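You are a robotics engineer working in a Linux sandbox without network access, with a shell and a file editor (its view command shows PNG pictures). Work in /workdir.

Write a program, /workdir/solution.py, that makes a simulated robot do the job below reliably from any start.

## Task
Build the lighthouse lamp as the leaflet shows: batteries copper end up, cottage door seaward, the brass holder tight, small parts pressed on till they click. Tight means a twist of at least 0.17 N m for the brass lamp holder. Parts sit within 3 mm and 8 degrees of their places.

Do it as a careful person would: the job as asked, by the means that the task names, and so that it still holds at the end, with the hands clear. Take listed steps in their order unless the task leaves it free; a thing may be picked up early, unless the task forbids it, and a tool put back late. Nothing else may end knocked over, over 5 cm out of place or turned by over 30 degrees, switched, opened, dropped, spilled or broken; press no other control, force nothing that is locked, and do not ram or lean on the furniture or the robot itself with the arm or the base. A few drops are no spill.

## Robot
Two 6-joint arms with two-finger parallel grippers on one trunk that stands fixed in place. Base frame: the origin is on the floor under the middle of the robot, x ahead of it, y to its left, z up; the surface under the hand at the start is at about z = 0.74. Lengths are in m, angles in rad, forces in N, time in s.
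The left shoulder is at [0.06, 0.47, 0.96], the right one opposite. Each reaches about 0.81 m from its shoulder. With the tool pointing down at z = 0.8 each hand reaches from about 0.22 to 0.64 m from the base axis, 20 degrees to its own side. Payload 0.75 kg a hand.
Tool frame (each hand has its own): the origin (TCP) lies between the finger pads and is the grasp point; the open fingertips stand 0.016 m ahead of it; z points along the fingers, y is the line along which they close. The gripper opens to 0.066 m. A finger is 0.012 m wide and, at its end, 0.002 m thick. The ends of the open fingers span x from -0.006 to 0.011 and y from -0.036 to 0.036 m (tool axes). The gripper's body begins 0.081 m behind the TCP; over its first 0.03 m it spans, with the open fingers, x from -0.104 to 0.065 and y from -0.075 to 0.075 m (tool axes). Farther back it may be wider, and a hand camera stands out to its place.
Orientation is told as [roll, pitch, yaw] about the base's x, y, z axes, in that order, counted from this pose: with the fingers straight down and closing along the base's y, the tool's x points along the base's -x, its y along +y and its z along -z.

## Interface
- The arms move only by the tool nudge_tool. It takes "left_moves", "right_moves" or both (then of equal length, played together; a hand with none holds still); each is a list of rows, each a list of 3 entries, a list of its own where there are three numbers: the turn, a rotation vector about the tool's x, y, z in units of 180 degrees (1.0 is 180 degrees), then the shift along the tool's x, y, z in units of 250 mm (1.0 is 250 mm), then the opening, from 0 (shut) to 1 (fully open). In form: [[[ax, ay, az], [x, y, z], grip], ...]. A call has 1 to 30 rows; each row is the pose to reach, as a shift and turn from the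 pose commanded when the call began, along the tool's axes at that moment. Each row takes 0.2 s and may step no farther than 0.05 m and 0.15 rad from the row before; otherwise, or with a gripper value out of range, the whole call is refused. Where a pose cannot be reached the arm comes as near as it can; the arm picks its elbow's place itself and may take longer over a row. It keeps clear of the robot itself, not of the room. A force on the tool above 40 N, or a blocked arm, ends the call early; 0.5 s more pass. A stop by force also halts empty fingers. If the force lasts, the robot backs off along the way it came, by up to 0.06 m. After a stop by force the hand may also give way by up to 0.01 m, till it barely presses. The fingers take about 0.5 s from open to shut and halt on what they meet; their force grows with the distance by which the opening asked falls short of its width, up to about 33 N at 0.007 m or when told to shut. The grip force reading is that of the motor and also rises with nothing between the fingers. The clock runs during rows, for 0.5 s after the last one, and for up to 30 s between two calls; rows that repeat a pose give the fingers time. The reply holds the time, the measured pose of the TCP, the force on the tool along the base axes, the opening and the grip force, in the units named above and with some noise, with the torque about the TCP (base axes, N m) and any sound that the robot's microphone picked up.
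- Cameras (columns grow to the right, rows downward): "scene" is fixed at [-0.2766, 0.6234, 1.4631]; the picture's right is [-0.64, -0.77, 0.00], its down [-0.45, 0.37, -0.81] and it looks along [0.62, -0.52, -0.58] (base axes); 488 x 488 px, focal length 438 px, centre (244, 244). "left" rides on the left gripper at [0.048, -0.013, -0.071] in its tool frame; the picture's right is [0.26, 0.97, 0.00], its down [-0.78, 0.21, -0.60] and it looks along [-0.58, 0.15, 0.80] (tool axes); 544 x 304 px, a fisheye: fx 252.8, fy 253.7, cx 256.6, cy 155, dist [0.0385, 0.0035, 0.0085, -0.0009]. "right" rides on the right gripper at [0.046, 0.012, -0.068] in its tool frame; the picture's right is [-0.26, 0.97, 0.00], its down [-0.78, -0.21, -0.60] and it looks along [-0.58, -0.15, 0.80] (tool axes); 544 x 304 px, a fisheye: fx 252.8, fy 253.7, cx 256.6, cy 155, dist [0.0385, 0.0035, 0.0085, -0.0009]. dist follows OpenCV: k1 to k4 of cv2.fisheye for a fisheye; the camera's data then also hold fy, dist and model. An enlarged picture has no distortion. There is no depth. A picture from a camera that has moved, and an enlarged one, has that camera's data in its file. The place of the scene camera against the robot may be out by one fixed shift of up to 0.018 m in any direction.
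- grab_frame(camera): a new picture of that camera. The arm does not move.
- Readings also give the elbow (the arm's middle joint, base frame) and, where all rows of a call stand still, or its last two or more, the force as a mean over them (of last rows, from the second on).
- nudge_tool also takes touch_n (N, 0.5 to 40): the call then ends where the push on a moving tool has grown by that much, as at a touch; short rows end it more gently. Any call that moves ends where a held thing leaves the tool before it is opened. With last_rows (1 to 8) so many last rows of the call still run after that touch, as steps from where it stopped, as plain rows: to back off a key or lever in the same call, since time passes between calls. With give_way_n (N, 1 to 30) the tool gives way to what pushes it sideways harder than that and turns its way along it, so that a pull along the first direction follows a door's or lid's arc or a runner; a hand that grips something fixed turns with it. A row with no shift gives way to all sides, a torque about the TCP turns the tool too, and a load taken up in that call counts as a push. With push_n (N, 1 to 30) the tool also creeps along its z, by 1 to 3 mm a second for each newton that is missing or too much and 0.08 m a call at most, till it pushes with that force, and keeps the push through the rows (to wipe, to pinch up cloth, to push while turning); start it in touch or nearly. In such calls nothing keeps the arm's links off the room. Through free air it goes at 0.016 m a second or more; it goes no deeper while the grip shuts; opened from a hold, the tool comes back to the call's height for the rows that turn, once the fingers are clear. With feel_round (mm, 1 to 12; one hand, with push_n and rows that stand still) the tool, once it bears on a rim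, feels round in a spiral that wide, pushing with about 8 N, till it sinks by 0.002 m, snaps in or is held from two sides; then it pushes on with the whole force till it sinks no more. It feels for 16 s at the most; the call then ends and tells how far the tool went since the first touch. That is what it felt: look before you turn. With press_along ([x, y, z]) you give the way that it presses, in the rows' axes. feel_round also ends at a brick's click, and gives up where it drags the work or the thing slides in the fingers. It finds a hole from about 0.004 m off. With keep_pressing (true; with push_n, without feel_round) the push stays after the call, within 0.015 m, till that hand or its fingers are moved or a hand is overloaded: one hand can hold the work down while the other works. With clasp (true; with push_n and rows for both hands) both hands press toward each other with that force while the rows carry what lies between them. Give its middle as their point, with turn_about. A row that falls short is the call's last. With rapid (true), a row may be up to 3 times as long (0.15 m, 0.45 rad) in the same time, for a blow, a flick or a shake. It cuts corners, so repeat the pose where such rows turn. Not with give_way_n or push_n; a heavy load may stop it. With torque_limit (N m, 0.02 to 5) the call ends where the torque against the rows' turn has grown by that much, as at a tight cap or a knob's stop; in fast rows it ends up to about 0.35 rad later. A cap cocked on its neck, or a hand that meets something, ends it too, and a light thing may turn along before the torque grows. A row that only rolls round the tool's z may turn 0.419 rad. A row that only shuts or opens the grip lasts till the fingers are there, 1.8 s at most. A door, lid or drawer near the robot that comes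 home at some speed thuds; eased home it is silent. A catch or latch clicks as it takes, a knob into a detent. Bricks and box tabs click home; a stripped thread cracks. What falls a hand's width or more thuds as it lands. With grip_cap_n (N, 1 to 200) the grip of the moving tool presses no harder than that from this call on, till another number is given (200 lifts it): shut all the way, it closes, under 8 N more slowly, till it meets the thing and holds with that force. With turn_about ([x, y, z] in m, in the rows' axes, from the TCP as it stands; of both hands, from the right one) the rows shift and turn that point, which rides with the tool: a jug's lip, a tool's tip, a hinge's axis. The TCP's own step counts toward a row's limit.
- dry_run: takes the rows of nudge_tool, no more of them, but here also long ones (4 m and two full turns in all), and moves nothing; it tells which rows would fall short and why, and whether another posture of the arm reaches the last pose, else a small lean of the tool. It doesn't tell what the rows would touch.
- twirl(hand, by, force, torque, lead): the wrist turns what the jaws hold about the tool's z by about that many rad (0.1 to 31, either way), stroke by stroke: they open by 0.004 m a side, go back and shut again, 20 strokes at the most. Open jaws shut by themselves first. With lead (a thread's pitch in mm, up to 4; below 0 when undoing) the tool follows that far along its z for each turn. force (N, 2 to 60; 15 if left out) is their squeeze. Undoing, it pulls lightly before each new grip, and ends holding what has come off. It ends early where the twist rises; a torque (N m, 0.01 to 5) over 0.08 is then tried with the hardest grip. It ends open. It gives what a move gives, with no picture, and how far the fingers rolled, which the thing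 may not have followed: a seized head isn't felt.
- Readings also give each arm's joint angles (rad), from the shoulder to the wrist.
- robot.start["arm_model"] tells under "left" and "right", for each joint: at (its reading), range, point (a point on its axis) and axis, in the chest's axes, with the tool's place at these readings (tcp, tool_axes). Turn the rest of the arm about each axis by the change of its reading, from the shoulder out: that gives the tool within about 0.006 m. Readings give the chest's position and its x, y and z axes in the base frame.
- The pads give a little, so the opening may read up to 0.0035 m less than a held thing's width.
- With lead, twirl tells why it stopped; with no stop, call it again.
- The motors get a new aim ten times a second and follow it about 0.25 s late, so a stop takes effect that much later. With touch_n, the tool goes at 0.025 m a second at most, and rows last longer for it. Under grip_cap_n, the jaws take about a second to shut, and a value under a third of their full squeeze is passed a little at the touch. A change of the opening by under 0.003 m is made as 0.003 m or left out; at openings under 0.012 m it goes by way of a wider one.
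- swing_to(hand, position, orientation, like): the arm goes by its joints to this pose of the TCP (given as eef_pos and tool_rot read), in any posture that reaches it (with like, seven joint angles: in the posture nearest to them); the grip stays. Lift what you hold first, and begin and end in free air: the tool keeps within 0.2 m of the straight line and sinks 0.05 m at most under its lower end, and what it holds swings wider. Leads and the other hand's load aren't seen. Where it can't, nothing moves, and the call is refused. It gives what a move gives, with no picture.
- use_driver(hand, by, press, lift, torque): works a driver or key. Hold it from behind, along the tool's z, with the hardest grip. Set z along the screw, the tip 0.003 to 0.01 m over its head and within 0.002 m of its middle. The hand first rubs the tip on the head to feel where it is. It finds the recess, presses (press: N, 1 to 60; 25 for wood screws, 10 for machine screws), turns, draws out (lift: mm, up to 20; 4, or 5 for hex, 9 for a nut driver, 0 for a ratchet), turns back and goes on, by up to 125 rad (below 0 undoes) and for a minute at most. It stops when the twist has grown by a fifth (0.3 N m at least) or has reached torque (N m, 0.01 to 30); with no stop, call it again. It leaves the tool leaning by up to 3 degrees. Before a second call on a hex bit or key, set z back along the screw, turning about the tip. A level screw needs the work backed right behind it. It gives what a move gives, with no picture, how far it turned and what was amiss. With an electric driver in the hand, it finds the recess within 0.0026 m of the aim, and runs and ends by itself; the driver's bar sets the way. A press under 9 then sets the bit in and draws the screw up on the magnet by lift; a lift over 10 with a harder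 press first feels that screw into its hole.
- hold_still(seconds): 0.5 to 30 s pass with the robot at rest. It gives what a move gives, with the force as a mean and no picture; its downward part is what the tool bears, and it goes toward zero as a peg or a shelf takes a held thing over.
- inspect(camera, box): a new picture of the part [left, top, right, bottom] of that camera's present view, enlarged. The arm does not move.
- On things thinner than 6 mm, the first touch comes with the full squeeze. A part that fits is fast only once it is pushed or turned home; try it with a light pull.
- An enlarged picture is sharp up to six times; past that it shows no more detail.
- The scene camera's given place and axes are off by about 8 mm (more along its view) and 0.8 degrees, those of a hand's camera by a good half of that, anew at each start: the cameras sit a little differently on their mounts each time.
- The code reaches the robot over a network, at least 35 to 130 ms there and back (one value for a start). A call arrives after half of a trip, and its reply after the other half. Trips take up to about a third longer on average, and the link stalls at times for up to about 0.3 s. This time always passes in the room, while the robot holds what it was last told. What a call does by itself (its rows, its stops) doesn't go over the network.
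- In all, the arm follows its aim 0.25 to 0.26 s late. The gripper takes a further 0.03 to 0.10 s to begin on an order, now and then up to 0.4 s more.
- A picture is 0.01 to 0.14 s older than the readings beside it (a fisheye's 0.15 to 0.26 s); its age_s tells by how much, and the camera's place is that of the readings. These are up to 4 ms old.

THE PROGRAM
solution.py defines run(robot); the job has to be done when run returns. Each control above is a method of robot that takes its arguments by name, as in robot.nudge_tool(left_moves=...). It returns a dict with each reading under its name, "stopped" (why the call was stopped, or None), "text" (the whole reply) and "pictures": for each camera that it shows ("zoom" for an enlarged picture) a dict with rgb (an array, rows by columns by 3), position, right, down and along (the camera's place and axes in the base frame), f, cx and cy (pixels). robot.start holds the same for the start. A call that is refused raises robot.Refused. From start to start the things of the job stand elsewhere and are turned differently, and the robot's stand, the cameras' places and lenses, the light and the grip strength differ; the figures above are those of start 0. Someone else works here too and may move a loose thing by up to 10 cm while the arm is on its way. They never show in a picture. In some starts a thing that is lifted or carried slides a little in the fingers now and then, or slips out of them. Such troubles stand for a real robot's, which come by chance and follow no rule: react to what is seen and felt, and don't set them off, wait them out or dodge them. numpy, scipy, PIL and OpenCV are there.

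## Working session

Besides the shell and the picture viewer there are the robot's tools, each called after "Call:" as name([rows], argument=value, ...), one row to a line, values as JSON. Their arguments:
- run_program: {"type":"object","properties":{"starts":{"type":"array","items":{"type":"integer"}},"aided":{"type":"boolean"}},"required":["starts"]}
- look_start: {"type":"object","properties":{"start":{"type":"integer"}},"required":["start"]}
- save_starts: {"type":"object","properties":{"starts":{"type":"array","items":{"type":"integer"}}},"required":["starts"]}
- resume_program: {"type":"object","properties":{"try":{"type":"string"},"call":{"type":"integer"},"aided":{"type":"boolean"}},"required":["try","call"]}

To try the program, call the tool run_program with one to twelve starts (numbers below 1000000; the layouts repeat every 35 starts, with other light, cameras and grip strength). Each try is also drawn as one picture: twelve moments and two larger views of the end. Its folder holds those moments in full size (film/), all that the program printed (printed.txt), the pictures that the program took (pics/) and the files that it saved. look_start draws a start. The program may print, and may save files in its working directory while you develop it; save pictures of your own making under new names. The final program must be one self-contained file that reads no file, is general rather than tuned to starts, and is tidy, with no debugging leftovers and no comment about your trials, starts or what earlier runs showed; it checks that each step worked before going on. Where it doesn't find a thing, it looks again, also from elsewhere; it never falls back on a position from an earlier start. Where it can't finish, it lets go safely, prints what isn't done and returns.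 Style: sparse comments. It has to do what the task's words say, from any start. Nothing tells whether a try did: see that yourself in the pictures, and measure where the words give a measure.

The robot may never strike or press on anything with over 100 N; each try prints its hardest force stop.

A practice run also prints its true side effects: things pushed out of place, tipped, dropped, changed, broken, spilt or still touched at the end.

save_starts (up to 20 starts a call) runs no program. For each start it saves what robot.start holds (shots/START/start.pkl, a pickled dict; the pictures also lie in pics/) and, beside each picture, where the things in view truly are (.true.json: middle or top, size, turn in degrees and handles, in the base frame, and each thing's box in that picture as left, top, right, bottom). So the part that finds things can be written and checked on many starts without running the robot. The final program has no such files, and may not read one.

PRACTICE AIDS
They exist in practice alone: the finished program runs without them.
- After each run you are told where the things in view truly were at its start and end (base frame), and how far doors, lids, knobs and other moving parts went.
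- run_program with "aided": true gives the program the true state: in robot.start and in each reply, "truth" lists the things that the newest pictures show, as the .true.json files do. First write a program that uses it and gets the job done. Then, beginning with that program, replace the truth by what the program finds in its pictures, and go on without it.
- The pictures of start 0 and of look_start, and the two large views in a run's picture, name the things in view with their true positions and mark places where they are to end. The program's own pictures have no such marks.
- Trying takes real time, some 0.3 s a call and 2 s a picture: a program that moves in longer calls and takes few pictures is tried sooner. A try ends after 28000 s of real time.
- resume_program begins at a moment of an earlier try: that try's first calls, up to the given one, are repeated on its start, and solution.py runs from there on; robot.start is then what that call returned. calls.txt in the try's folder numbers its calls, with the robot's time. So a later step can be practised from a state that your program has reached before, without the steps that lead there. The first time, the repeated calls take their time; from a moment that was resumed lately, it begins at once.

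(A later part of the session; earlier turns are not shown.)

```bash
cd /workdir && cat src/k_job.py
```

```text
# ---------------------------------------------------------------- the job

TIGHT = 0.17


def slanted(tool, foot, way, slant, along, up):
    """The tool's pose when the part in it leans toward a level direction about its foot, and is shifted that way and up."""
    return pose(foot + way * along + UP * up, rot(np.cross(UP, way) * slant)) @ shifted(tool, -foot)


def levelled(T, nominal):
    """The nominal pose with the place and the turn about the vertical that T has."""
    return pose([*T[:2, 3], nominal[2, 3]], rot_z(yaw_of(T)))


class Builder(Hands):
    done, unsure = 0, False

    def clicked(self):
        return [sound for sound in self.sounds if sound in ("snap", "click", "pop")][-1:] in (["snap"], ["click"])

    def carrier(self, seat):
        return next((other for other in self.built if other.kind.name == seat.on), None)

    def goal(self, seat):
        under = self.carrier(seat)
        return self.built[under].T @ inv(under.T) @ seat.T if under else self.base @ seat.T

    def shift_base(self, T):
        change = levelled(T, self.base) @ inv(self.base)
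        self.base = change @ self.base
        for thing in self.built.values():
            thing.T = change @ thing.T

    def track_base(self, view, spread, reaches, rough=None):
        """Fits the base with all that is built on it to a picture."""
        lamp = Mesh.joined([(BASE, np.eye(4))] + [(thing.mesh, inv(self.base) @ thing.T) for thing in self.built.values()])
        view.blockers = view.blockers[:1] + [(thing.mesh, thing.T) for thing in [view.arm.held, *self.loose] if thing]
        fit = Fit(view, lamp, self.base if rough is None else rough, [spread, spread, 0.0004, 0.002, 0.002, 2 * spread], reaches)
        if fit.score > 0.6 and fit.count > 50:
            self.shift_base(fit.T)
        return fit

    def check_base(self):
        """Looks at the lamp with a free camera, and finds it anew if it has been moved."""
        for seat, thing in self.built.items():
            thing.T = levelled(self.base @ seat.T, thing.T)
        for distance in (0.25, 0.32):
            middle = self.base[:3, 3] + UP * 0.03
            view = self.viewer(middle, distance).look(middle, 0.2)
            if self.track_base(view, 0.004, (12, 6, 3, 3)).score > 0.6:
                return
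            view.weigh_colours()
            evidence, T = spot_base(view)
            if evidence > 200 and self.track_base(view, 0.02, (24, 16, 10, 6, 3, 3), T).score > 0.6:
                return
        raise Trouble("the base is not to be seen")

    def locate(self, view, seat):
        """Measures how a part stands in its seat."""
        thing, goal = self.built[seat], self.goal(seat)
        fit = Fit(view, thing.mesh, thing.T, [0.002] * 3 + [0.02] * 3, (24, 12, 6, 3))
        T = alike(thing.kind, fit.T, goal)
        off = gap(T, goal)
        play = 1.5 if seat.crown else 1.0
        if fit.score < 0.55 or norm(off[:2]) > 0.007 or off[2] > 0.0026 * play or norm(off[3:]) > 0.09 * play:
            raise Trouble(f"the {seat.kind.name} is not seen in its place")
        thing.T = shifted(levelled(T, goal), UP * off[2] * (seat is HOLDER))

    def check_last(self):
        """Looks at the part last put in from two sides, and counts it as loose again if it is not in its seat."""
        seat, thing = list(self.built.items())[-1]
        if thing.fast or seat.crown and self.clicked():
            return
        for faces in ((), np.array([(0, 1, 0), (0, -1, 0)])):
            view = self.look_at(self.viewer(thing.middle, 0.17, faces), thing)
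            with contextlib.suppress(Trouble):
                return self.locate(view, seat)
        self.loose.append(self.built.pop(seat))
        self.done, thing.T = len(self.built), Fit(view, thing.mesh, thing.T, [0.005] * 3 + [0.1] * 3, (40, 24, 12, 6, 3)).T

    def fetch(self, seat):
        """Gets a part for this seat into a hand that can bring it there."""
        self.seek(seat.kind)
        goal = self.goal(seat)
        thing = min((thing for thing in self.loose if thing.kind is seat.kind), key=lambda thing: norm(thing.middle - goal[:3, 3]))
        if seat.kind in self.upset and not thing.examined:
            self.examine(thing)
        for _ in range(8):
            if seat.kind.name in MARKS and not thing.ends_known and len(lays_of(thing)) == 1:
                self.tell_ends(thing)
            leg = plan(self.arms, self.heights(thing), thing, goal, lambda: self.free_spots(seat.kind))
            if leg is None:
                self.make_way(thing, goal)
                continue
            arm, tool, halt = leg
            self.pick(arm, thing, tool)
            if halt is None:
                return arm
            self.set_down(arm, self.bring(arm, halt.T, (0.08, -0.08, 0.17, -0.17))[0], halt.settled.T)
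            self.confirm(self.look_at(arm, thing, 2.5), thing)
        raise Trouble(f"the {seat.kind.name} does not come into a good grip")

    def make_way(self, thing, goal):
        """Hauls a part that no proper grip brings to its goal, or else what is nearest to the part or the goal."""
        def distance(other):
            return min(norm((other.middle - point)[:2]) for point in (thing.middle, goal[:3, 3]))

        if not thing.examined:
            self.examine(thing)
        elif not any(self.haul(other) for other in sorted(self.loose, key=distance) if other.hauls_left and distance(other) < 0.2):
            self.refute(thing, "cannot be brought to its place")

    def clear_ahead(self):
        """Moves out the parts that the growing lamp would put out of reach."""
        for k, seat in enumerate(SEATS):
            lamp = [(other.kind.mesh, self.base @ other.T) for other in SEATS[:k] if other not in self.built]
            for thing in [thing for thing in self.loose if thing.kind is seat.kind and thing.hauls_left]:
                if lamp and norm(thing.middle - self.base[:3, 3]) < 0.3:
                    now, later = (pick_up(self.arms, Heights(self.ground, self.solids(thing) + more), thing).costs.min() for more in ([], lamp))
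                    if later > min(now + 1.5, 20):
                        self.haul(thing)

    def take_aim(self, arm, seat, tool):
        """Measures the held part and what is to carry it in one picture; gives the tool's pose for the seat."""
        view = self.check_hold(arm)
        self.track_base(view, 0.001, (12, 6, 3, 3))
        under = self.carrier(seat)
        if under:
            thing = self.built[under]
            view.blockers += [(other.mesh, other.T) for other in self.built.values() if other is not thing]
            fit = Fit(view, thing.mesh, thing.T, [0.0007, 0.0007, 0.0004, 0.003, 0.003, 0.01], (8, 4, 3))
            if fit.score > 0.55 and fit.count > 40:
                thing.T = levelled(fit.T, thing.T)
        return self.tool_for(arm, self.goal(seat), tool)

    def slides(self, arm, seat, tool):
        """The level directions in which a slanted part may be slid into its fit, the roomiest first."""
        goal, size = self.goal(seat), seat.kind.size
        ways = rot_z(np.arange(8) * math.pi / 4)[:, 0]
        if seat.kind.turns:
            ways = np.array([goal[:3, :3] @ unit([i / size[0], j / size[1], 0]) for i in (1, -1) for j in (1, -1)])
        tools = np.array([slanted(tool, goal[:3, 3], way, seat.slant, -0.003, seat.entry) for way in ways])
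        top = seat.kind.mesh.V[seat.kind.mesh.V[:, 2] > 0.6 * size[2]]
        costs = stance_costs(arm, self.heights(), tools, seat.kind.width, 0.01, False)
        costs += 0.01 / np.maximum(self.heights().clearance(tools, apply(arm.hold, top)), 0.001)
        return ways[np.argsort(costs)[:np.isfinite(costs).sum()]]

    def enter(self, arm, seat, tool, attempt):
        """One try at starting the part into its fit. A slanted part dips its low edge in and is slid up against it."""
        foot = self.goal(seat)[:3, 3]
        ways = self.slides(arm, seat, tool)[:4] if seat.slant else []
        if len(ways):
            way, dip = ways[attempt % len(ways)], abs(seat.slant) * seat.kind.size[0]
            for _ in range(3):
                hover = slanted(tool, foot, way, seat.slant, -0.0025, seat.entry + dip + 0.002)
                arm.line(hover, 0.004)
                if norm((arm.tool - hover)[:2, 3]) < 0.0012:
                    break
            steps = ((1, -2.5, 1.5), (1, -2.5, 0), (1, -2, -0.5), (1, -1, -0.7), (1, 0, -0.9), (1, 1, -1.1), (1, 2, -1.3), (1, 2.5, -1.6),
                     (1, 2.5, -2), (0.9, 1.5, -2.5), (0.6, 1, -3), (0.3, 0.5, -3.5), (0, 0, -4))
            path = [slanted(tool, foot, way, seat.slant * part, along * MM, seat.entry + up * MM) for part, along, up in steps]
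            arm.follow(arm.inverse(np.array(path)), force=1.5)
        else:
            aim = shifted(tool, rot_z(2.4 * attempt)[0] * 0.0005 * math.sqrt(attempt))
            for up in (0.003, 0.0025, 0.002, 0.0015):
                arm.line(shifted(aim, UP * (seat.entry + up)), 0.004)
                if norm((arm.tool - aim)[:2, 3]) < 0.0008:
                    break
            arm.sink(shifted(aim, UP * (seat.entry - 0.004)), 0.0013)
        return arm.tool[2, 3] - tool[2, 3] < seat.entry - (0.001 if seat.crown else 0.0022)

    def push_home(self, arm, seat, tool):
        """Lowers a part that is in its fit and presses it; tells whether it is down."""
        def height():
            return arm.tool[2, 3] - tool[2, 3]

        if seat.slant:
            tool = pose([*arm.tool[:2, 3], tool[2, 3]], tool[:3, :3])
        stalls = 0
        while height() > 0.0045 and stalls < 3:
            before = height()
            if stalls:
                arm.sink(shifted(tool, UP * (before - 0.005)), 0.0006 + 0.0006 * stalls)
            else:
                arm.line(shifted(tool, UP * (before - 0.005)), 0.002, force=1.5)
            stalls += before - height() < 0.002
        for force in range(4, 25 if seat.crown else 13, 4):
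            arm.press(shifted(tool, UP * height()), force)
            if self.clicked() or height() < (0.001 if force > 4 and not seat.crown else -0.002) or force > 8 and height() > 0.003:
                break
        arm.press(arm.tool, 1)
        self.check_hold(arm)
        return self.clicked() or arm.held.T[2, 3] - self.goal(seat)[2, 3] < (0.003 if seat.crown else 0.0022)

    def insert(self, arm, seat):
        tool, rise = self.bring(arm, self.goal(seat))
        fit = self.track_base(arm.look(self.base[:3, 3], 1.0), 0.004, (16, 8, 4, 3))
        if fit.score < 0.5 and fit.count > 25:
            raise Trouble("the base is not where it was")
        tool = self.tool_for(arm, self.goal(seat), tool)
        if rise > seat.entry + 0.03:
            arm.line(shifted(tool, UP * (rise - 0.006)), 0.006)
        for attempt in range(8):
            arm.line(shifted(tool, UP * (seat.entry + 0.012)), 0.012)
            tool = self.take_aim(arm, seat, tool)
            if self.enter(arm, seat, tool, attempt) and self.push_home(arm, seat, tool):
                return self.leave(arm, seat, rise)
        arm.held.ends_known = False
        raise Trouble(f"the {seat.kind.name} does not go in")

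    def leave(self, arm, seat, rise):
        tool = arm.tool
        self.built[seat] = self.let_go(arm)
        view = self.look_at(arm, self.built[seat])
        arm.line(shifted(tool, UP * rise), 0.015)
        self.locate(view, seat)

    def stance_over(self, thing, point, opening):
        """The arm and tool pose with the fingertips at a point of a part, as upright as can be and with their edges level."""
        turns = np.radians(np.arange(0, 360, 15))
        leans = np.array([rot_about(0, side) @ rot_y(ahead) for side in np.radians(np.arange(-50, 51, 5)) for ahead in (-0.2, -0.1, 0, 0.1, 0.2)])
        tools = pose(point, rot_z(turns)[:, None] @ leans @ DOWN_TOOL).reshape(-1, 4, 4) @ pose([-0.004, 0, -0.0161])
        costs = np.array([stance_costs(arm, self.heights(thing), tools, opening, 0.025, False) for arm in self.arms]) + 20 * tools[:, 2, 0] ** 2
        if not np.isfinite(costs.min()):
            raise Trouble(f"the top of the {thing.kind.name} is out of reach")
        k, best = np.unravel_index(costs.argmin(), costs.shape)
        return self.arms[k], tools[best]

    def press_top(self, seat):
        """Presses a part that stands on its peg home with the fingertips."""
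        thing, (opening, height) = self.built[seat], np.array(seat.crown) * MM
        arm, tool = self.stance_over(thing, apply(thing.T, UP * height), opening)
        arm.opening, was = 0.03, thing.middle
        self.travel(arm, arm.inverse(shifted(tool, UP * 0.025)))
        self.locate(self.look_at(arm, thing), seat)
        tool = shifted(tool, (thing.middle - was) * (1, 1, 0) + UP * 0.002)
        arm.fingers(opening)
        arm.line(shifted(tool, UP * 0.009), 0.006)
        arm.settle(shifted(tool, UP * 0.008))
        arm.line(shifted(tool, -UP * 0.001), 0.0015, force=1.5)
        for force in (8, 14, 19, 24, 28, 31):
            off = arm.tool[:3, 3] - tool[:3, 3]
            if self.clicked() or norm(off[:2]) > 0.005 or not arm.press(shifted(tool, UP * off[2]), force, 0.0001 * force * (force > 8)):
                break
        arm.sync()
        arm.press(arm.tool, 1)
        arm.line(shifted(tool, UP * 0.025), 0.008, learn=False)
        if not self.clicked():
            raise Trouble(f"the {seat.kind.name} has not clicked")

    def stroke_on(self, thing):
        """The arm, its first tool pose and the angle of the best stroke for turning a part clockwise."""
        holds = holds_of(thing.kind)[2::3]
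        tools = spins_of(thing.kind, thing.T) @ inv(holds)[:, None]
        costs = np.array([stance_costs(arm, self.heights(thing), tools, slack(thing.kind), 0.025, False) for arm in self.arms])
        steps = np.arange(3, 19)
        means = np.array([np.mean([np.roll(costs, k, 2) for k in range(count + 1)], 0) + 16 / count for count in steps])
        if not np.isfinite(means.min()):
            raise Trouble(f"the {thing.kind.name} cannot be turned")
        count, k, hold, first = np.unravel_index(means.argmin(), means.shape)
        return self.arms[k], tools[hold, first], math.radians(10 * steps[count])

    def twist(self, arm, thing, tool, reach):
        """Turns the gripped part in short steps till it is tight; gives the highest twist met.
        The twist is the lesser of what the motors read and what the wrist's lag tells."""
        gripped, foot = arm.tool, thing.T[:3, 3]
        first, hold = pose(gripped[:3, 3] - foot, tool[:3, :3]), inv(gripped) @ thing.T
        anchor = levelled(self.goal(HOLDER), thing.T)[:3, 3]
        turned, calm, strained, peak, narrowest = 0.0, 1.0, 0.0, 0.0, arm.width
        while turned < reach - 0.01 and peak < TIGHT + 0.08 and strained < 0.4 and arm.width > thing.kind.width - 0.004:
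            step = min(0.3 if calm >= 1 else 0.09, reach - turned)
            axis = anchor + ((arm.tool @ hold)[:3, 3] - anchor) * (0.5, 0.5, 0.9)
            path = pose(axis, rot_z(-turned - np.linspace(0, step, 4)[1:])) @ first
            arm.follow(arm.inverse(path), force=2)
            twist = min(arm.reply[arm.hand + "_wrist_torque"][2], gap(arm.tool, path[-1])[5] * STIFFNESS[5] / first[2, 2] ** 2)
            turned, peak, narrowest = turned + step, max(peak, twist), min(narrowest, arm.width)
            calm = 0.0 if twist > 0.09 or arm.width > narrowest + 0.0005 else calm + step
            strained += min(step, 0.09) * (twist > TIGHT)
        return peak, turned

    def tighten(self):
        """Screws the holder down stroke by stroke, taking a new grip in between."""
        thing = self.built[HOLDER]
        arm, tool, reach = self.stroke_on(thing)
        hold, arm.opening, stalls = inv(thing.T) @ tool, slack(thing.kind), 0
        self.travel(arm, arm.inverse(shifted(tool, UP * 0.025)))
        self.locate(self.look_at(arm, thing), HOLDER)
        arm.line(thing.T @ hold, 0.006)
        for _ in range(math.ceil(7 * 2 * math.pi / reach)):
            self.locate(self.look_at(arm, thing), HOLDER)
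            arm.settle(thing.T @ hold)
            arm.fingers(0)
            thing.fast = True
            peak, turned = self.twist(arm, thing, thing.T @ hold, reach)
            arm.fingers(slack(thing.kind))
            stalls += peak > 0.12
            if peak > TIGHT + 0.04 or stalls > 5:
                break
            arm.follow(arm.inverse(thing.T @ spin(-np.linspace(turned, 0, math.ceil(turned / 0.13) + 2)[1:]) @ hold), learn=False)
        arm.line(shifted(arm.tool, UP * 0.025), 0.008)
        if peak <= TIGHT + 0.04:
            raise Trouble("the holder is not tight")
        self.unsure = True

    def advance(self):
        """Does the next step of the leaflet."""
        seat = SEATS[self.done]
        if seat not in self.built:
            self.insert(self.fetch(seat), seat)
        if seat.crown and not self.clicked():
            self.press_top(seat)
        if seat is HOLDER:
            self.tighten()
        self.built[seat].fast |= bool(seat.crown)
        self.sounds.clear()
        self.done += 1

    def recover(self):
        """Empties the hands, and sees how the lamp stands. A part that has clicked in or slipped out over its seat is left there."""
        for arm, seat in itertools.product(self.arms, SEATS[self.done:][:1]):
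            arm.sync()
            if arm.held and arm.held.kind is seat.kind and norm((arm.tool @ arm.hold - self.goal(seat))[:2, 3]) < 0.02:
                if arm.empty or self.clicked():
                    self.built[seat] = self.let_go(arm)
                    self.built[seat].T = self.goal(seat)
        self.free_hands()
        if self.base is not None:
            self.check_base()
        if self.built:
            self.check_last()

    def persist(self, tries, step):
        """Does a step, and again with emptied hands if it goes wrong; tells whether it was done."""
        for _ in range(tries):
            try:
                if self.unsure:
                    self.recover()
                self.unsure = False
                step()
                return True
            except Trouble as trouble:
                print(f"Setback: {trouble}.")
                self.unsure = True
        return False

    def withdraw(self):
        self.free_hands()
        for arm in self.arms:
            self.park(arm)

    def build(self):
        if self.base is not None or self.persist(3, self.survey):
            for _ in range(len(SEATS) + 6):
                self.persist(3, self.clear_ahead)
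                if not self.persist(12, self.advance) or self.done == len(SEATS):
                    break
        for _ in range(4):
            with contextlib.suppress(Trouble):
                return self.withdraw()


def run(robot):
    builder = Builder(robot)
    builder.build()
    undone = ", ".join(seat.kind.name for seat in SEATS[builder.done:])
    print(f"Not done: {undone}." if undone else "The lamp is built.")
```

```bash
cd /workdir && cat src/a_geo.py src/e_arm.py src/g_room.py
```

```text
"""Builds the lighthouse lamp of the leaflet with two soft arms, guided by their hand cameras."""
import contextlib
import functools
import itertools
import math
import re

import cv2
import numpy as np
from scipy.optimize import least_squares
from scipy.spatial.transform import Rotation
from scipy.stats import theilslopes

TABLE = 0.74
DECK = TABLE + 0.022
UP = np.array([0.0, 0.0, 1.0])
DOWN_TOOL = np.diag([-1.0, 1.0, -1.0])
MM = 0.001


class Trouble(Exception):
    """A step that did not work out and may be tried again."""


# ---------------------------------------------------------------- geometry

def norm(v):
    return float(np.linalg.norm(v))


def unit(v):
    return np.asarray(v, float) / max(norm(v), 1e-12)


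def rot(v):
    return cv2.Rodrigues(np.asarray(v, float))[0]


def rotvec(R):
    return Rotation.from_matrix(R).as_rotvec()


def rot_about(axis, a):
    R, i, j = np.zeros(np.shape(a) + (3, 3)), (axis + 1) % 3, (axis + 2) % 3
    R[..., axis, axis] = 1
    R[..., i, i] = R[..., j, j] = np.cos(a)
    R[..., j, i], R[..., i, j] = np.sin(a), -np.sin(a)
    return R


def rot_y(a):
    return rot_about(1, a)


def rot_z(a):
    return rot_about(2, a)


def angle(a, b):
    return math.acos(np.clip(unit(a) @ unit(b), -1, 1))


def pose(p=(0, 0, 0), R=np.eye(3)):
    T = np.zeros(np.broadcast_shapes(np.shape(p)[:-1], np.shape(R)[:-2]) + (4, 4))
    T[..., :3, 3], T[..., :3, :3], T[..., 3, 3] = p, R, 1
    return T


def spin(a):
    return pose(R=rot_z(a))


def inv(T):
    R = np.swapaxes(T[..., :3, :3], -1, -2)
    return pose(-(R @ T[..., :3, 3:])[..., 0], R)


def apply(T, P):
    return np.asarray(P, float) @ T[:3, :3].T + T[:3, 3]


def shifted(T, d):
    return pose(T[..., :3, 3] + d, T[..., :3, :3])


def moved(T, step):
    """T shifted by step[:3] and turned about its own origin by step[3:]."""
    return pose(T[:3, 3] + step[:3], rot(step[3:]) @ rot(rotvec(T[:3, :3])))


def gap(A, B):
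    """The step that takes pose B to pose A."""
    return np.concatenate([A[:3, 3] - B[:3, 3], rotvec(A[:3, :3] @ B[:3, :3].T)])


def between(A, B, count):
    return np.array([moved(B, gap(A, B) * k / count) for k in reversed(range(count))])


def yaw_of(T):
    return math.atan2(T[1, 0], T[0, 0])


# ---------------------------------------------------------------- arms

OPEN = 0.066
LOW = np.array([-2.4, -1.72, 0.42, -2.1, 0.2, -2.9])
HIGH = np.array([2.4, 1.24, 2.95, 2.1, 2.1, 2.9])
SAG = np.array([0, 2.75, 2.35, 5, 5, 0]) * 1e-3
PLAY = np.array([2.2, 3.6, 2.9, 2.2, 2.8, 2.5]) * 1e-3
DEAD_BAND = np.array([1.2, 2.0, 3.0, 2.5, 2.5, 2.5]) * 1e-3
STIFFNESS = np.array([150.0, 300, 320, 45, 100, 9])


def read_pose(reply, hand):
    return pose(reply[hand + "_eef_pos"], Rotation.from_euler("xyz", reply[hand + "_tool_rot"]).as_matrix() @ DOWN_TOOL)


class Arm:
    """One arm. Poses are true ones: the motors' readings with the joints' offsets put right."""

    def __init__(self, robot, hand, sounds):
        self.robot, self.hand, self.side = robot, hand, 1 if hand == "left" else -1
        self.shoulder = np.array([0.06, 0.47 * self.side, 0.96])
        self.offsets, self.bias, self.way = np.zeros(6), np.zeros(6), np.zeros(6)
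        self.reply, self.opening, self.sounds = robot.start, OPEN, sounds
        self.held = self.hold = self.wood = None
        self.command, self.synced = read_pose(robot.start, hand), False
        self.told_mount = inv(self.command) @ camera_pose(robot.start["pictures"][hand])
        self.lens, self.mount = robot.start["pictures"][hand], self.told_mount

    def links(self, q):
        upper = rot_z(q[..., 0]) @ rot_y(q[..., 1])
        fore = upper @ rot_y(q[..., 2])
        R = fore @ rot_z(q[..., 3]) @ rot_y(q[..., 4]) @ rot_z(q[..., 5])
        elbow = self.shoulder + upper @ (0.06, 0, 0.3)
        wrist = elbow + 0.3 * fore[..., 2]
        return elbow, wrist, pose(wrist + 0.1997 * R[..., 2], R)

    def forward(self, q):
        return self.links(q)[2]

    def inverse(self, T):
        """Joint angles for tool poses; a pose out of reach gives a stretched elbow."""
        w = T[..., :3, 3] - 0.1997 * T[..., :3, 2] - self.shoulder
        a, b, kink = math.hypot(0.06, 0.3), 0.3, math.atan2(0.06, 0.3)
        d = np.linalg.norm(w, axis=-1)
        q0 = np.arctan2(w[..., 1], w[..., 0])
        q1 = np.arccos(w[..., 2] / d) - np.arccos(np.clip((a * a + d * d - b * b) / (2 * a * d), -1, 1)) - kink
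        q2 = math.pi - np.arccos(np.clip((a * a + b * b - d * d) / (2 * a * b), -1, 1)) + kink
        M = rot_y(-q1 - q2) @ rot_z(-q0) @ T[..., :3, :3]
        return np.stack([q0, q1, q2, np.arctan2(M[..., 1, 2], M[..., 0, 2]), np.arccos(np.clip(M[..., 2, 2], -1, 1)),
                         np.arctan2(M[..., 2, 1], -M[..., 2, 0])], -1)

    def room(self, q):
        """How far the joints are from their nearest limit."""
        return np.minimum(q - self.offsets - LOW, HIGH - q + self.offsets).min(-1)

    def off_body(self, q, points):
        """How far points of the hand keep from the robot's stand, as the robot itself reckons it."""
        T = self.forward(q - self.offsets)
        if T[..., 0, 3].min(initial=1) > 0.38:
            return 1.0
        x, y, z = np.moveaxis(T[..., :3, :3] @ points.T + T[..., :3, 3:], -2, 0)
        column = np.maximum(np.hypot(x - self.shoulder[0], y - self.shoulder[1]) - 0.118, z - 1.03)
        return np.minimum(np.maximum(x - 0.191, z - 0.84), column).min(-1)

    def tucked(self, q):
        """The arm drawn in and up, facing the same way."""
        return np.array([q[0], -0.35, 1.95, *q[3:]])

    def jacobian(self, q):
        return np.array([gap(self.forward(q + 1e-5 * e), self.forward(q)) for e in np.eye(6)]).T / 1e-5

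    @property
    def joints(self):
        return self.inverse(read_pose(self.reply, self.hand)) + self.offsets

    @property
    def tool(self):
        return self.forward(self.joints)

    @property
    def width(self):
        return self.reply[self.hand + "_gripper_width"]

    @property
    def empty(self):
        return self.width < (self.opening + 0.006 if self.opening else 0.0008)

    def lead(self, q, way):
        """How far the command has to be ahead of joints that move this way, for weight and friction."""
        elbow, wrist, T = self.links(q)
        forearm = unit(wrist - elbow)
        across = np.array([-math.sin(q[0]), math.cos(q[0]), 0])
        hand = np.cross(0.71 * T[:3, 2], -UP)
        lower = hand + np.cross(12.4 * (wrist - elbow), -UP)
        whole = lower + np.cross(21.2 * (elbow - self.shoulder), -UP)
        weight = np.array([0, whole @ across, lower @ across, hand @ forearm, hand @ unit(np.cross(forearm, T[:3, 2])), 0])
        return way * (PLAY + 0.48 * SAG * np.abs(weight)) - SAG * weight

    def call(self, name, **options):
        try:
            reply = getattr(self.robot, name)(**options)
        except self.robot.Refused as refusal:
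            raise Trouble(f"the {self.hand} arm refused a move: {refusal}") from None
        self.sounds.extend(re.findall("[a-z]+", " ".join(re.findall("heard:(.*)", reply["text"]))))
        if name != "inspect":
            self.reply = reply
        return reply

    def send(self, commands, **options):
        """Plays commanded poses, with rows put in where they are too far apart."""
        rows = []
        for A, B in zip([self.command, *commands], commands):
            step = gap(B, A)
            rows += list(between(A, B, max(1, math.ceil(norm(step[:3]) / 0.048), math.ceil(norm(step[3:]) / 0.145))))
        for k in range(0, len(rows), 30):
            steps = [inv(self.command) @ T for T in rows[k:k + 30]]
            moves = [[(rotvec(T[:3, :3]) / math.pi).tolist(), (T[:3, 3] / 0.25).tolist(), self.opening / OPEN] for T in steps]
            self.call("nudge_tool", **{self.hand + "_moves": moves}, **options)
            self.command = rows[k:k + 30][-1]
            if self.reply["stopped"] or "out of reach" in self.reply["text"]:
                self.lose_command()
                return False
        return True

    def lose_command(self):
        self.synced = False
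        self.command = self.forward(self.joints - self.offsets + self.lead(self.joints, 0))

    def sync(self):
        """Makes the commanded pose known again; for free air only."""
        if not self.synced:
            self.command = self.forward(self.joints - self.offsets + self.lead(self.joints, 0))
            turn = Rotation.from_matrix(self.command[:3, :3] @ DOWN_TOOL).as_euler("xyz")
            self.call("swing_to", hand=self.hand, position=self.command[:3, 3].tolist(), orientation=turn.tolist(),
                      like=list(self.reply[self.hand + "_joint angles"]))
            self.synced, self.bias = not self.reply["stopped"], np.zeros(6)

    def give(self, q, force):
        """How far the joints yield to a force downward."""
        return -force * self.jacobian(q)[2] / STIFFNESS

    def follow(self, path, learn=True, force=0.0):
        """Runs through joint angles, one row each, with the command leading by what the joints will trail."""
        last, push = self.joints, self.give(path[-1], force)
        commands, far = [], np.abs(path[-1] - last).max() > 0.3
        for q in path + push:
            self.way = np.where(np.abs(q - last) > DEAD_BAND, np.sign(q - last), self.way)
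            commands.append(self.forward(q - self.offsets + self.lead(q, self.way) + self.bias * (not far)))
            last = np.where((q - last) * self.way > 0, q, last)
        if not self.send(commands + commands[-1:] * 3) or norm(gap(self.tool, self.forward(path[-1]))[:3]) > 0.03:
            self.lose_command()
            raise Trouble(f"the {self.hand} arm was held up")
        if learn and not force:
            self.bias = self.bias * (not far) + (0.6 if far else 0.35) * np.clip(path[-1] - self.joints, -0.012, 0.012)

    def line(self, T, step=0.02, learn=True, force=0.0):
        """Moves straight to T, by so much a row."""
        change = gap(T, self.tool)
        count = max(1, math.ceil(norm(change[:3]) / step), math.ceil(norm(change[3:]) / 0.13))
        path = self.inverse(between(self.tool, T, count))
        if self.room(path).min() < -0.14 or np.abs(np.diff(path, axis=0, prepend=[self.joints])).max() > 0.7:
            raise Trouble(f"the {self.hand} arm cannot reach")
        self.follow(path, learn, force)

    def settle(self, T):
        for tolerance in np.linspace(0.001, 0.0018, 9):
            if norm((self.tool - T)[:3, 3] * (1, 1, 0.6)) < tolerance:
                break
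            self.line(T)

    def sink(self, T, radius):
        """Goes down to T with a light push, while the wrist takes the tool round in small circles."""
        t = np.linspace(0, 1, 19)[1:]
        path = self.inverse(shifted(T, np.outer(np.maximum(1 - 2.5 * t, 0), UP) * (self.tool[2, 3] - T[2, 3])))
        circles = np.c_[np.cos(16 * t), np.sin(16 * t), 0 * t] * radius * np.minimum(4 * np.minimum(t, 1 - t), 1)[:, None]
        path[:, 3:] += circles @ np.linalg.inv(self.jacobian(path[-1])[[0, 1, 5], 3:]).T
        self.follow(path, force=1.5)

    def press(self, T, force, sway=0.0):
        """Leans on what the tool touches at T, and rocks it to and fro in all directions by sway."""
        q = self.inverse(T)
        push = self.give(q, force)
        self.way = np.clip(push / PLAY, -1, 1)
        command = self.forward(q - self.offsets + self.lead(q, self.way) + push)
        rocking = shifted(command, sway * np.repeat(rot_z(2.75 * np.arange(8 * bool(sway)))[:, 0], 3, 0))
        return self.send([*between(self.command, command, 3), *rocking, command, command])

    def swing(self, start, goal):
        """The joint angles on the way from start to goal, about a row apart."""
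        ends = self.forward(np.linspace(start, goal, 9))
        shift = np.linalg.norm(np.diff(ends[:, :3, 3], axis=0), axis=1).max()
        turn = np.linalg.norm(np.diff(ends[:, :3, :3], axis=0), axis=(1, 2)).max() / math.sqrt(2)
        return np.linspace(start, goal, math.ceil(8 * max(shift / 0.042, turn / 0.13) + 1e-6) + 1)[1:]

    def fingers(self, opening, force=200):
        self.opening = min(max(opening, 0.0), OPEN)
        self.send([self.command] * 2, grip_cap_n=force)

    def look(self, target=None, radius=1.0):
        """An enlarged picture round a point, or a wide one, with the camera's true pose."""
        centre, half = np.array([256.0, 140.0]), 140.0
        if target is not None:
            v = apply(inv(self.tool @ self.mount), target)
            off = angle(v, UP)
            centre = np.array([self.lens["cx"], self.lens["cy"]]) + self.lens["f"] * off * (1 + 0.04 * off * off) * unit(v[:2])
            half = np.clip(self.lens["f"] * radius / norm(v), 42, 140)
        centre = np.clip(centre, 10, (534, 294))
        box = np.clip([*(centre - half), *(centre + half)], 0, (544, 304, 544, 304))
        picture = self.call("inspect", camera=self.hand, box=box.tolist())["pictures"]["zoom"]
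        view = View(picture)
        view.arm, view.width, view.read = self, self.width, self.inverse(view.T @ inv(self.told_mount))
        return self.aim(view)

    def aim(self, view):
        view.tool = self.forward(view.read + self.offsets)
        view.T, view.blockers = view.tool @ self.mount, [(finger_mesh(view.width), view.tool)]
        return view


# ---------------------------------------------------------------- keeping clear

GRID = 0.002
FLOOR_PLAN = np.dstack([*np.meshgrid(np.arange(500) * GRID, np.arange(900) * GRID - 0.9), np.full((900, 500), TABLE)])


def cell(P):
    return np.clip(((P[..., :2] - FLOOR_PLAN[0, 0, :2]) / GRID).round().astype(np.int32), 0, (499, 899))


def disc(radius):
    return cv2.getStructuringElement(cv2.MORPH_ELLIPSE, (2 * radius + 1,) * 2)


def shell(*spans, step=12):
    """Points on the faces of a box given in mm."""
    P = np.stack(np.meshgrid(*(np.linspace(a, b, math.ceil((b - a) / step) + 1) for a, b in spans)), -1).reshape(-1, 3)
    return P[((P == P.min(0)) | (P == P.max(0))).any(1)] * MM


def body_points(side):
    return np.vstack([shell((-36, 28), (-84, 84), (-100, -68)), shell((-120, -36), (-20, 20), (-136, -93)),
                      shell((35, 67), sorted((0, -25 * side)), (-90, -68)), shell((-36, 36), (-36, 36), (-235, -110), step=18)])


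def finger_points(width):
    z = np.array([16.1, 11, 5, -3, -13, -25, -36, -47, -58])
    x0, x1, y0, y1 = (np.interp(z, (-47, -25, 16.1), v) for v in ((-27, -15.8, -1), (27, 16.8, 8.9), (6, 4, 0), (29, 20.4, 1.6)))
    return np.vstack([np.c_[x0 + a * (x1 - x0), side * (width / MM / 2 + y), z]
                      for side in (1, -1) for a in (0, 0.33, 0.67, 1) for y in (y0, (y0 + y1) / 2, y1)]) * MM


class Heights:
    """The room as a height for each spot of the table, also grown sideways in steps."""

    def __init__(self, ground, things=()):
        self.map = ground.astype(np.float32)
        for mesh, T in things:
            faces, layer = apply(T, mesh.V)[mesh.F[mesh.N @ T[2, :3] > -0.2]], np.zeros_like(self.map)
            tops = faces[..., 2].max(1)
            for corners, top in zip(cell(faces[np.argsort(tops)]), np.sort(tops)):
                cv2.fillConvexPoly(layer, corners, top)
            np.maximum(self.map, layer, out=self.map)
        self.grown = np.dstack([self.map, *(cv2.dilate(self.map, disc(r)) for r in (1, 3, 6, 10))])

    def clearance(self, T, points):
        """About how far the points, in each of the poses, stay from everything; 0.02 at most."""
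        P = points.astype(np.float32) @ np.swapaxes(T[..., :3, :3], -1, -2).astype(np.float32) + T[..., None, :3, 3].astype(np.float32)
        i = cell(P)
        above = np.maximum(P[..., 2:] - self.grown[i[..., 1], i[..., 0]], np.float32([-9, 0.0015, 0.003, 0.007, 0.013]))
        return np.minimum(above.min((-1, -2)), 0.02)

    def round_hand(self, arm, q, points):
        return np.minimum(self.clearance(arm.forward(q), points), arm.off_body(q, points) + 0.002)

    def round_arm(self, arm, q):
        elbow, wrist, _ = arm.links(q)
        forearm = pose(wrist[..., None, :] + (elbow - wrist)[..., None, :] * np.linspace(0.1, 0.7, 5)[:, None])
        return np.minimum(self.round_hand(arm, q, body_points(arm.side)),
                          self.clearance(forearm, shell((-35, 35), (-35, 35), (-40, -39), step=24)).min(-1))

    def in_sight(self, eye, point, short=0.04):
        """Whether nothing stands between the eyes and the point, but for its nearest surroundings."""
        way = eye - point
        length = np.linalg.norm(way, axis=-1)[..., None, None]
        P = point[..., None, :] + way[..., None, :] / length * (short + (length - short) * np.linspace(0, 1, 40)[:, None])
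        i = cell(P)
        return (P[..., 2] > self.grown[i[..., 1], i[..., 0], 2]).all(-1)

    def route(self, arm, goal, load):
        """Joint angles that lead to the goal with the arm and the load's points in the clear, or None."""
        def margin(q):
            return np.minimum(self.round_arm(arm, q), self.round_hand(arm, q, load))

        def stops(q):
            T = arm.forward(q)
            inward = unit((arm.shoulder - T[:3, 3]) * (1, 1, 0))
            raised = [arm.inverse(shifted(T, UP * up + inward * back)) for up in (0.03, 0.07, 0.12, 0.18, 0.25) for back in (0, 0.08)]
            raised += [q - (0, turn, fold, 0, 0, 0) for turn in (0.15, 0.3, 0.5, 0.7) for fold in (0, -0.5 * turn, -turn)]
            least = min(margin(q) - 0.001, 0.012)
            return [q] + [p for p in raised if arm.room(p) > min(arm.room(q), 0) - 0.01 and np.abs(p - q).max() < 1.2
                          and margin(p) > 0.012 and margin(np.linspace(q, p, 14)).min() > least]

        def length(ends):
            return sum(norm((b - a) * (1, 1, 1, 0.4, 0.5, 0.2)) for a, b in zip(ends, ends[1:]))

        def free(a, b):
            count = 3 * len(arm.swing(a, b)) + 1
            near = np.linspace(0, count / 12, count)
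            least = np.minimum(0.012, np.minimum(margin(a) + 0.012 * (near > 1), margin(b) + 0.012 * (near[::-1] > 1)) - 0.001)
            return (margin(np.linspace(a, b, count)) > least).all()

        start = arm.joints
        if free(start, goal):
            return arm.swing(start, goal)
        ways = [[start, a, b, goal] for a in stops(start) for b in stops(goal)]
        ways = sorted(ways, key=length)[:150] + sorted(([start, a, arm.tucked(a), arm.tucked(b), b, goal] for _, a, b, _ in ways), key=length)[:80]
        for ends in ways:
            if all(free(a, b) for a, b in zip(ends[1:-2], ends[2:-1])):
                return np.vstack([arm.swing(a, b) for a, b in zip(ends, ends[1:]) if norm(a - b) > 0])
        return None
```

```bash
cd /workdir && cat src/j_hands.py
```

```text
# ---------------------------------------------------------------- handling parts

def centred(kind, hold):
    """A hold as it is once the fingers have shut on the part."""
    point, R = apply(hold, kind.grip), rot_y(math.atan2(hold[0, 2], hold[2, 2])) @ rot_z(math.pi * (hold[1, 1] < 0))
    return pose(point * (1, 0, 1) - R @ kind.grip, R)


class Hands(Room):
    def look_at(self, arm, thing, zoom=1.7):
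        view = arm.look(thing.middle, max(zoom * thing.mesh.radius, 0.035))
        view.blockers += [(mesh, T) for mesh, T in self.solids(thing) if norm(T[:3, 3] - thing.middle) < 0.25]
        return view

    def refute(self, thing, why):
        """Gives up what is believed of a loose thing, so that it is looked for again."""
        self.loose.remove(thing)
        if thing.quality < 0.8:
            self.refuted.append(thing)
        self.lost = thing.middle
        raise Trouble(f"the {thing.kind.name} {why}")

    def confirm(self, view, thing):
        """Puts a loose thing's pose right from a picture, and gives it as measured."""
        def fitted(T, spread, reaches):
            fit = Fit(view, thing.mesh, T, spread, reaches)
            share, agreement = judge(view, Thing(kind, fit.T))
            return Thing(kind, fit.T, fit.score * max(agreement, 0) ** 0.5 * (share > 0.5 or fit.count > 250))

        kind = thing.kind
        view.weigh_colours([(thing.mesh, thing.T)])
        found = [other for other in spot_things(view, self.rests([kind]), 3) if norm(other.middle - thing.middle) < 0.13]
        found += [Thing(kind, thing.T), Thing(kind, slid(view, thing.mesh, thing.T, 0.012)[0])]
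        if kind.name == "chimney" or kind in self.upset and kind.tip:
            found += [Thing(kind, other.T @ kind.flip) for other in found]
        found = [fitted(other.T, [0.004, 0.004, 0.0012, 0.01, 0.01, 0.15], (8, 4, 3) if other.quality else (24, 12, 6, 3)) for other in found]
        best = max(found, key=lambda other: other.quality - 0.02 * angle(other.T[:3, 2], thing.T[:3, 2]))
        if kind in self.upset:
            found = sorted(found, key=lambda other: -other.quality)[:5] + spot_things(view, {kind: kind.leans}, leaning=True)
            leaning = [fitted(other.T, [0.005] * 3 + [0.3] * 3, (30, 20, 12, 6, 3)) for other in found if norm(other.middle - thing.middle) < 0.13]
            best = max([best, *leaning], key=lambda other: other.quality + 0.08 * (other is best))
        thing.quality, thing.examined = best.quality, True
        if best.quality < 0.5:
            self.refute(thing, "is not where it was")
        T = alike(thing.kind, best.T, thing.T)
        thing.T = grounded(thing.mesh, T)
        return T

    def examine(self, thing):
        self.confirm(self.look_at(self.viewer(thing.middle, 0.2), thing, 2.5), thing)

    def search(self, spot):
        """Looks for the missing parts round a spot, on the table and on the base."""
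        view = self.viewer(spot, 0.27).look(spot)
        paints = {kind.paint for kind in self.missing()}
        for level in (TABLE, DECK):
            view.weigh_colours()
            view.ignore([solid for solid in self.solids() if level == TABLE or solid[0] is not BASE])
            found = spot_things(view, self.rests(kind for kind in KINDS.values() if kind.paint in paints), 3, level)
            found += spot_things(view, {kind: kind.leans for kind in self.missing()}, 2, level, True)
            found = [thing for thing in found if norm(thing.middle - spot) < 0.25 and thing.quality > 0.55 + 0.2 * self.doubts(thing)
                     and (level == DECK) == (np.abs(apply(inv(self.base), thing.middle)[:2]) < BASE.V.max(0)[:2]).all()]
            for thing in choose([found], self.wanted(), self.doubts):
                if thing.kind in self.missing():
                    self.loose.append(thing)

    def seek(self, kind):
        """Looks for missing parts round where one was last known to be, then all over the table."""
        lost, self.lost = self.lost, None
        self.upset.update(self.missing())
        for shift in ((0, 0), (-0.05, 0.09), (-0.05, -0.09)) if lost is not None else ():
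            if self.missing():
                self.search(np.array([*(lost[:2] + shift), TABLE]))
        if self.missing() and self.sweeps < (7 if lost is not None or not any(thing.kind is kind for thing in self.loose) else 2):
            self.sweeps += 1
            self.take_stock([view for arm in self.arms for view in self.sweep(arm, 0.06 * math.sin(2.4 * self.sweeps))])
            if self.missing():
                self.search(self.base[:3, 3])
        if not any(thing.kind is kind for thing in self.loose):
            raise Trouble(f"the {kind.name} is not to be found")

    def tell_ends(self, thing):
        """Looks for the cottage's door or the chimney's hole, till only one way is left in which the part can lie."""
        kind, (mark, normal, plain) = thing.kind, MARKS[thing.kind.name]
        ways = [turn @ flip for turn in spin(np.arange(kind.turns or 1) * math.pi)
                for flip in (np.eye(4), kind.flip)[:1 + (kind in self.upset or not kind.turns)]]
        while len(ways) > 1:
            view = self.look_at(self.viewer(thing.middle, 0.17, (thing.T @ ways)[:, :3, :3] @ normal), thing)
            poses = self.confirm(view, thing) @ ways
            shown = poses[:, :3, :3] @ normal @ unit(view.T[:3, 3] - thing.middle) > 0.3
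            if not shown.any():
                raise Trouble(f"the {kind.name}'s ends are out of sight")
            tones = view.sample(view.tones, view.pixel(np.array([apply(T, [mark, plain]) for T in poses])))[..., 0]
            darkness = np.where(shown, tones[:, 0] / tones[:, 1], 1)
            ways = [ways[darkness.argmin()]] if darkness.min() < 0.78 else list(itertools.compress(ways, ~shown))
        if not ways:
            raise Trouble(f"the {kind.name}'s ends cannot be told apart")
        thing.T, thing.ends_known = thing.T @ ways[0], True

    def close_in(self, arm, thing, tool, opening, squeeze):
        """Shuts the fingers on a part as it is seen from close by, gently at first, and lifts it."""
        kind, was, arm.opening = thing.kind, thing.T, opening
        self.travel(arm, arm.inverse(tool @ BACK_OFF))
        T = self.confirm(self.look_at(arm, thing), thing)
        change = gap(T @ pose(kind.grip), was @ pose(kind.grip))
        if norm(change[:3]) > 0.008 or norm(change[3:]) > 0.2:
            thing.ends_known = False
            raise Trouble(f"the {kind.name} has moved")
        tool = shifted(T @ inv(was) @ tool, -UP * 0.0012 * thing.misses)
        arm.line(tool @ pose([0, 0, -0.014]), 0.012)
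        arm.line(tool, 0.005)
        arm.settle(tool)
        arm.fingers(squeeze, max(8.0, 300 * kind.mesh.radius))
        if squeeze and not arm.empty:
            arm.fingers(squeeze)
        if arm.empty or squeeze and arm.width > kind.width + 0.003:
            arm.fingers(opening)
            arm.line(tool @ BACK_OFF)
            thing.misses += 1
            if thing.misses > 2 or thing.quality < 0.7:
                self.refute(thing, "is missed")
            raise Trouble(f"the {kind.name} was missed")
        arm.held, arm.hold, thing.lay, thing.misses = thing, inv(arm.tool) @ T, thing.T, 0
        self.loose.remove(thing)
        arm.line(shifted(tool, UP * rise_over(self.heights(), kind, thing.T)), 0.008)

    def pick(self, arm, thing, tool):
        thing.T = tool @ centred(thing.kind, inv(tool) @ thing.T)
        self.close_in(arm, thing, tool, gape(thing.kind), thing.kind.width - 0.012)
        arm.hold = centred(thing.kind, arm.hold)
        self.check_hold(arm)

    def haul(self, thing):
        """Moves a part to a roomy spot by whatever grip reaches it; tells whether there was one."""
        grip = rough_grip(self.arms, self.heights(), thing) or tight_grip(self.arms, self.heights(), thing)
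        lays = lays_of(thing)
        if grip:
            arm, tool, opening = grip
            thing.hauls_left -= 1
            self.close_in(arm, thing, tool, opening, 0)
            self.unload(arm, lays[:-1])
            thing.hauls_left *= len(lays) > 1
            self.confirm(self.look_at(arm, thing, 2.5), thing)
        return bool(grip)

    def unload(self, arm, lays=()):
        """Puts the held part down in the first orientation that will do, or else as it lay, away from there and from the lamp."""
        thing, heights = arm.held, self.heights()
        was, spots = apply(thing.lay, thing.mesh.middle), np.array(self.free_spots(thing.kind))
        crowded = sum(40 * np.maximum(reach - np.linalg.norm((spots - point)[:, :2], axis=1), 0) for point, reach in ((was, 0.15), (self.base[:3, 3], 0.28)))
        for R, lift in itertools.product([*lays, thing.lay[:3, :3]], (0.0005, 0.004, 0.008)):
            turned = shifted(spin(np.radians(np.arange(0, 360, 15))) @ thing.kind.resting(np.zeros(2), R), spots[:, None] * (1, 1, 0))
            tools = shifted(turned, UP * lift) @ inv(arm.hold)
            costs = stance_costs(arm, heights, tools, min(arm.width + 0.014, OPEN)) + crowded[:, None]
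            if np.isfinite(costs.min()):
                break
        else:
            raise Trouble(f"there is no room for the {thing.kind.name}")
        best = np.unravel_index(costs.argmin(), costs.shape)
        self.travel(arm, arm.inverse(shifted(tools[best], UP * 0.025)))
        self.set_down(arm, tools[best], turned[best])

    def check_hold(self, arm):
        """Measures how the part sits in the fingers."""
        thing, kind = arm.held, arm.held.kind
        if arm.empty:
            raise Trouble(f"the {kind.name} has slipped out")
        thing.T = arm.tool @ centred(kind, arm.hold)
        view, axes = self.look_at(arm, thing, 1.4), arm.tool[:3, :3]

        def fit_from(T):
            return Fit(view, thing.mesh, T, [0.002, 0.0005, 0.002, 0.015, 0.04, 0.015], (14, 7, 4, 3), axes=axes)

        still = Fit(view, thing.mesh, thing.T, [0.0005, 0.0003, 0.0005, 0.01, 0.01, 0.01], (4, 3), axes=axes)
        fit = max(still, fit_from(thing.T), key=lambda other: other.score + 0.02 * (other is still))
        if fit.score < 0.72:
            view.weigh_colours()
            grip = thing.T @ pose(kind.grip)
            starts = [slid(view, thing.mesh, moved(grip, np.r_[0, 0, 0, pitch * axes[:, 1]]) @ pose(-kind.grip), 0.012, axes.T[::2])
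                      for pitch in np.linspace(-0.6, 0.6, 13)]
            starts = [T for T, _ in sorted(starts, key=lambda start: -start[1])[:4]]
            starts += [shifted(thing.T, UP * up) for up in (-0.003, 0.003, 0.006)]
            fit = max([fit, *map(fit_from, starts)], key=lambda other: other.score + 0.06 * (other is fit))
        if fit.score > 0.45:
            thing.T, arm.hold = fit.T, inv(view.tool) @ fit.T
        return view

    def tool_for(self, arm, T, near):
        return alike(arm.held.kind, T, near @ arm.hold) @ inv(arm.hold)

    def bring(self, arm, T, pitches=()):
        """Carries the held part to where it is clear above this pose, or one pitched by so much if need be.
        Gives the tool's pose for setting it down."""
        kind, grip = arm.held.kind, pose(apply(arm.hold, arm.held.kind.grip))
        rise = rise_over(self.heights(), kind, T)
        for lift, pitch in [(0, 0), (0.0015, 0), (0.003, 0)] + [(0.002 + 0.02 * abs(pitch), pitch) for pitch in pitches]:
            hold = grip @ pose(R=rot_y(pitch)) @ inv(grip) @ arm.hold
            stop = Stop([arm], self.heights(), kind, shifted(T, UP * lift), hold[None], slack(kind), rise, False)
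            if np.isfinite(stop.costs[0, 0]):
                break
        else:
            raise Trouble(f"the {kind.name} cannot be set down as it is held")
        self.travel(arm, arm.inverse(shifted(stop.tools[0, 0], UP * rise)))
        self.check_hold(arm)
        return stop.tools[0, 0] if pitch else self.tool_for(arm, T, stop.tools[0, 0]), rise

    def let_go(self, arm):
        thing, arm.held = arm.held, None
        thing.T = arm.tool @ arm.hold
        arm.fingers(slack(thing.kind) if arm.opening else arm.width + 0.014)
        return thing

    def set_down(self, arm, tool, settled):
        arm.line(shifted(tool, UP * 0.005), 0.006)
        arm.line(shifted(tool, -UP * 0.001), 0.002, learn=False)
        thing = self.let_go(arm)
        thing.T = settled
        self.loose.append(thing)
        arm.line(shifted(tool, UP * 0.025), 0.008)
        arm.line(shifted(tool @ BACK_OFF, UP * 0.01))

    def free_hands(self):
        """Gets both hands empty and into free air."""
        for arm in self.arms:
            arm.sync()
            if arm.held and arm.empty:
                self.lost, arm.held = arm.tool[:3, 3], None
            if arm.held:
                arm.line(shifted(arm.tool, UP * rise_over(self.heights(), arm.held.kind, arm.tool @ arm.hold)), 0.008)
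                self.unload(arm)
            elif self.heights().round_hand(arm, arm.joints, finger_points(arm.width)) < 0.008:
                arm.fingers(max(arm.opening, arm.width + 0.008))
                arm.line(shifted(arm.tool, UP * 0.03), 0.008, learn=False)

    def free_spots(self, kind):
        """Some roomy places on the table, spread over the arms' reach."""
        taken = (self.heights().map > TABLE + 0.002) | ~self.bare
        space = cv2.distanceTransform((~taken).astype(np.uint8), cv2.DIST_L2, 5) * GRID
        spots = []
        for wish in ((0.28, 0), (0.36, -0.1), (0.36, 0.1), (0.36, 0.3), (0.36, -0.3), (0.42, 0.47), (0.42, -0.47)):
            merit = np.minimum(space, 0.075) - 0.3 * np.linalg.norm(FLOOR_PLAN[..., :2] - wish, axis=2) - (space < kind.size[0] + 0.02)
            spot = FLOOR_PLAN.reshape(-1, 3)[merit.argmax()]
            if all(norm(spot - other) > 0.03 for other in spots):
                spots.append(spot)
        return spots
```

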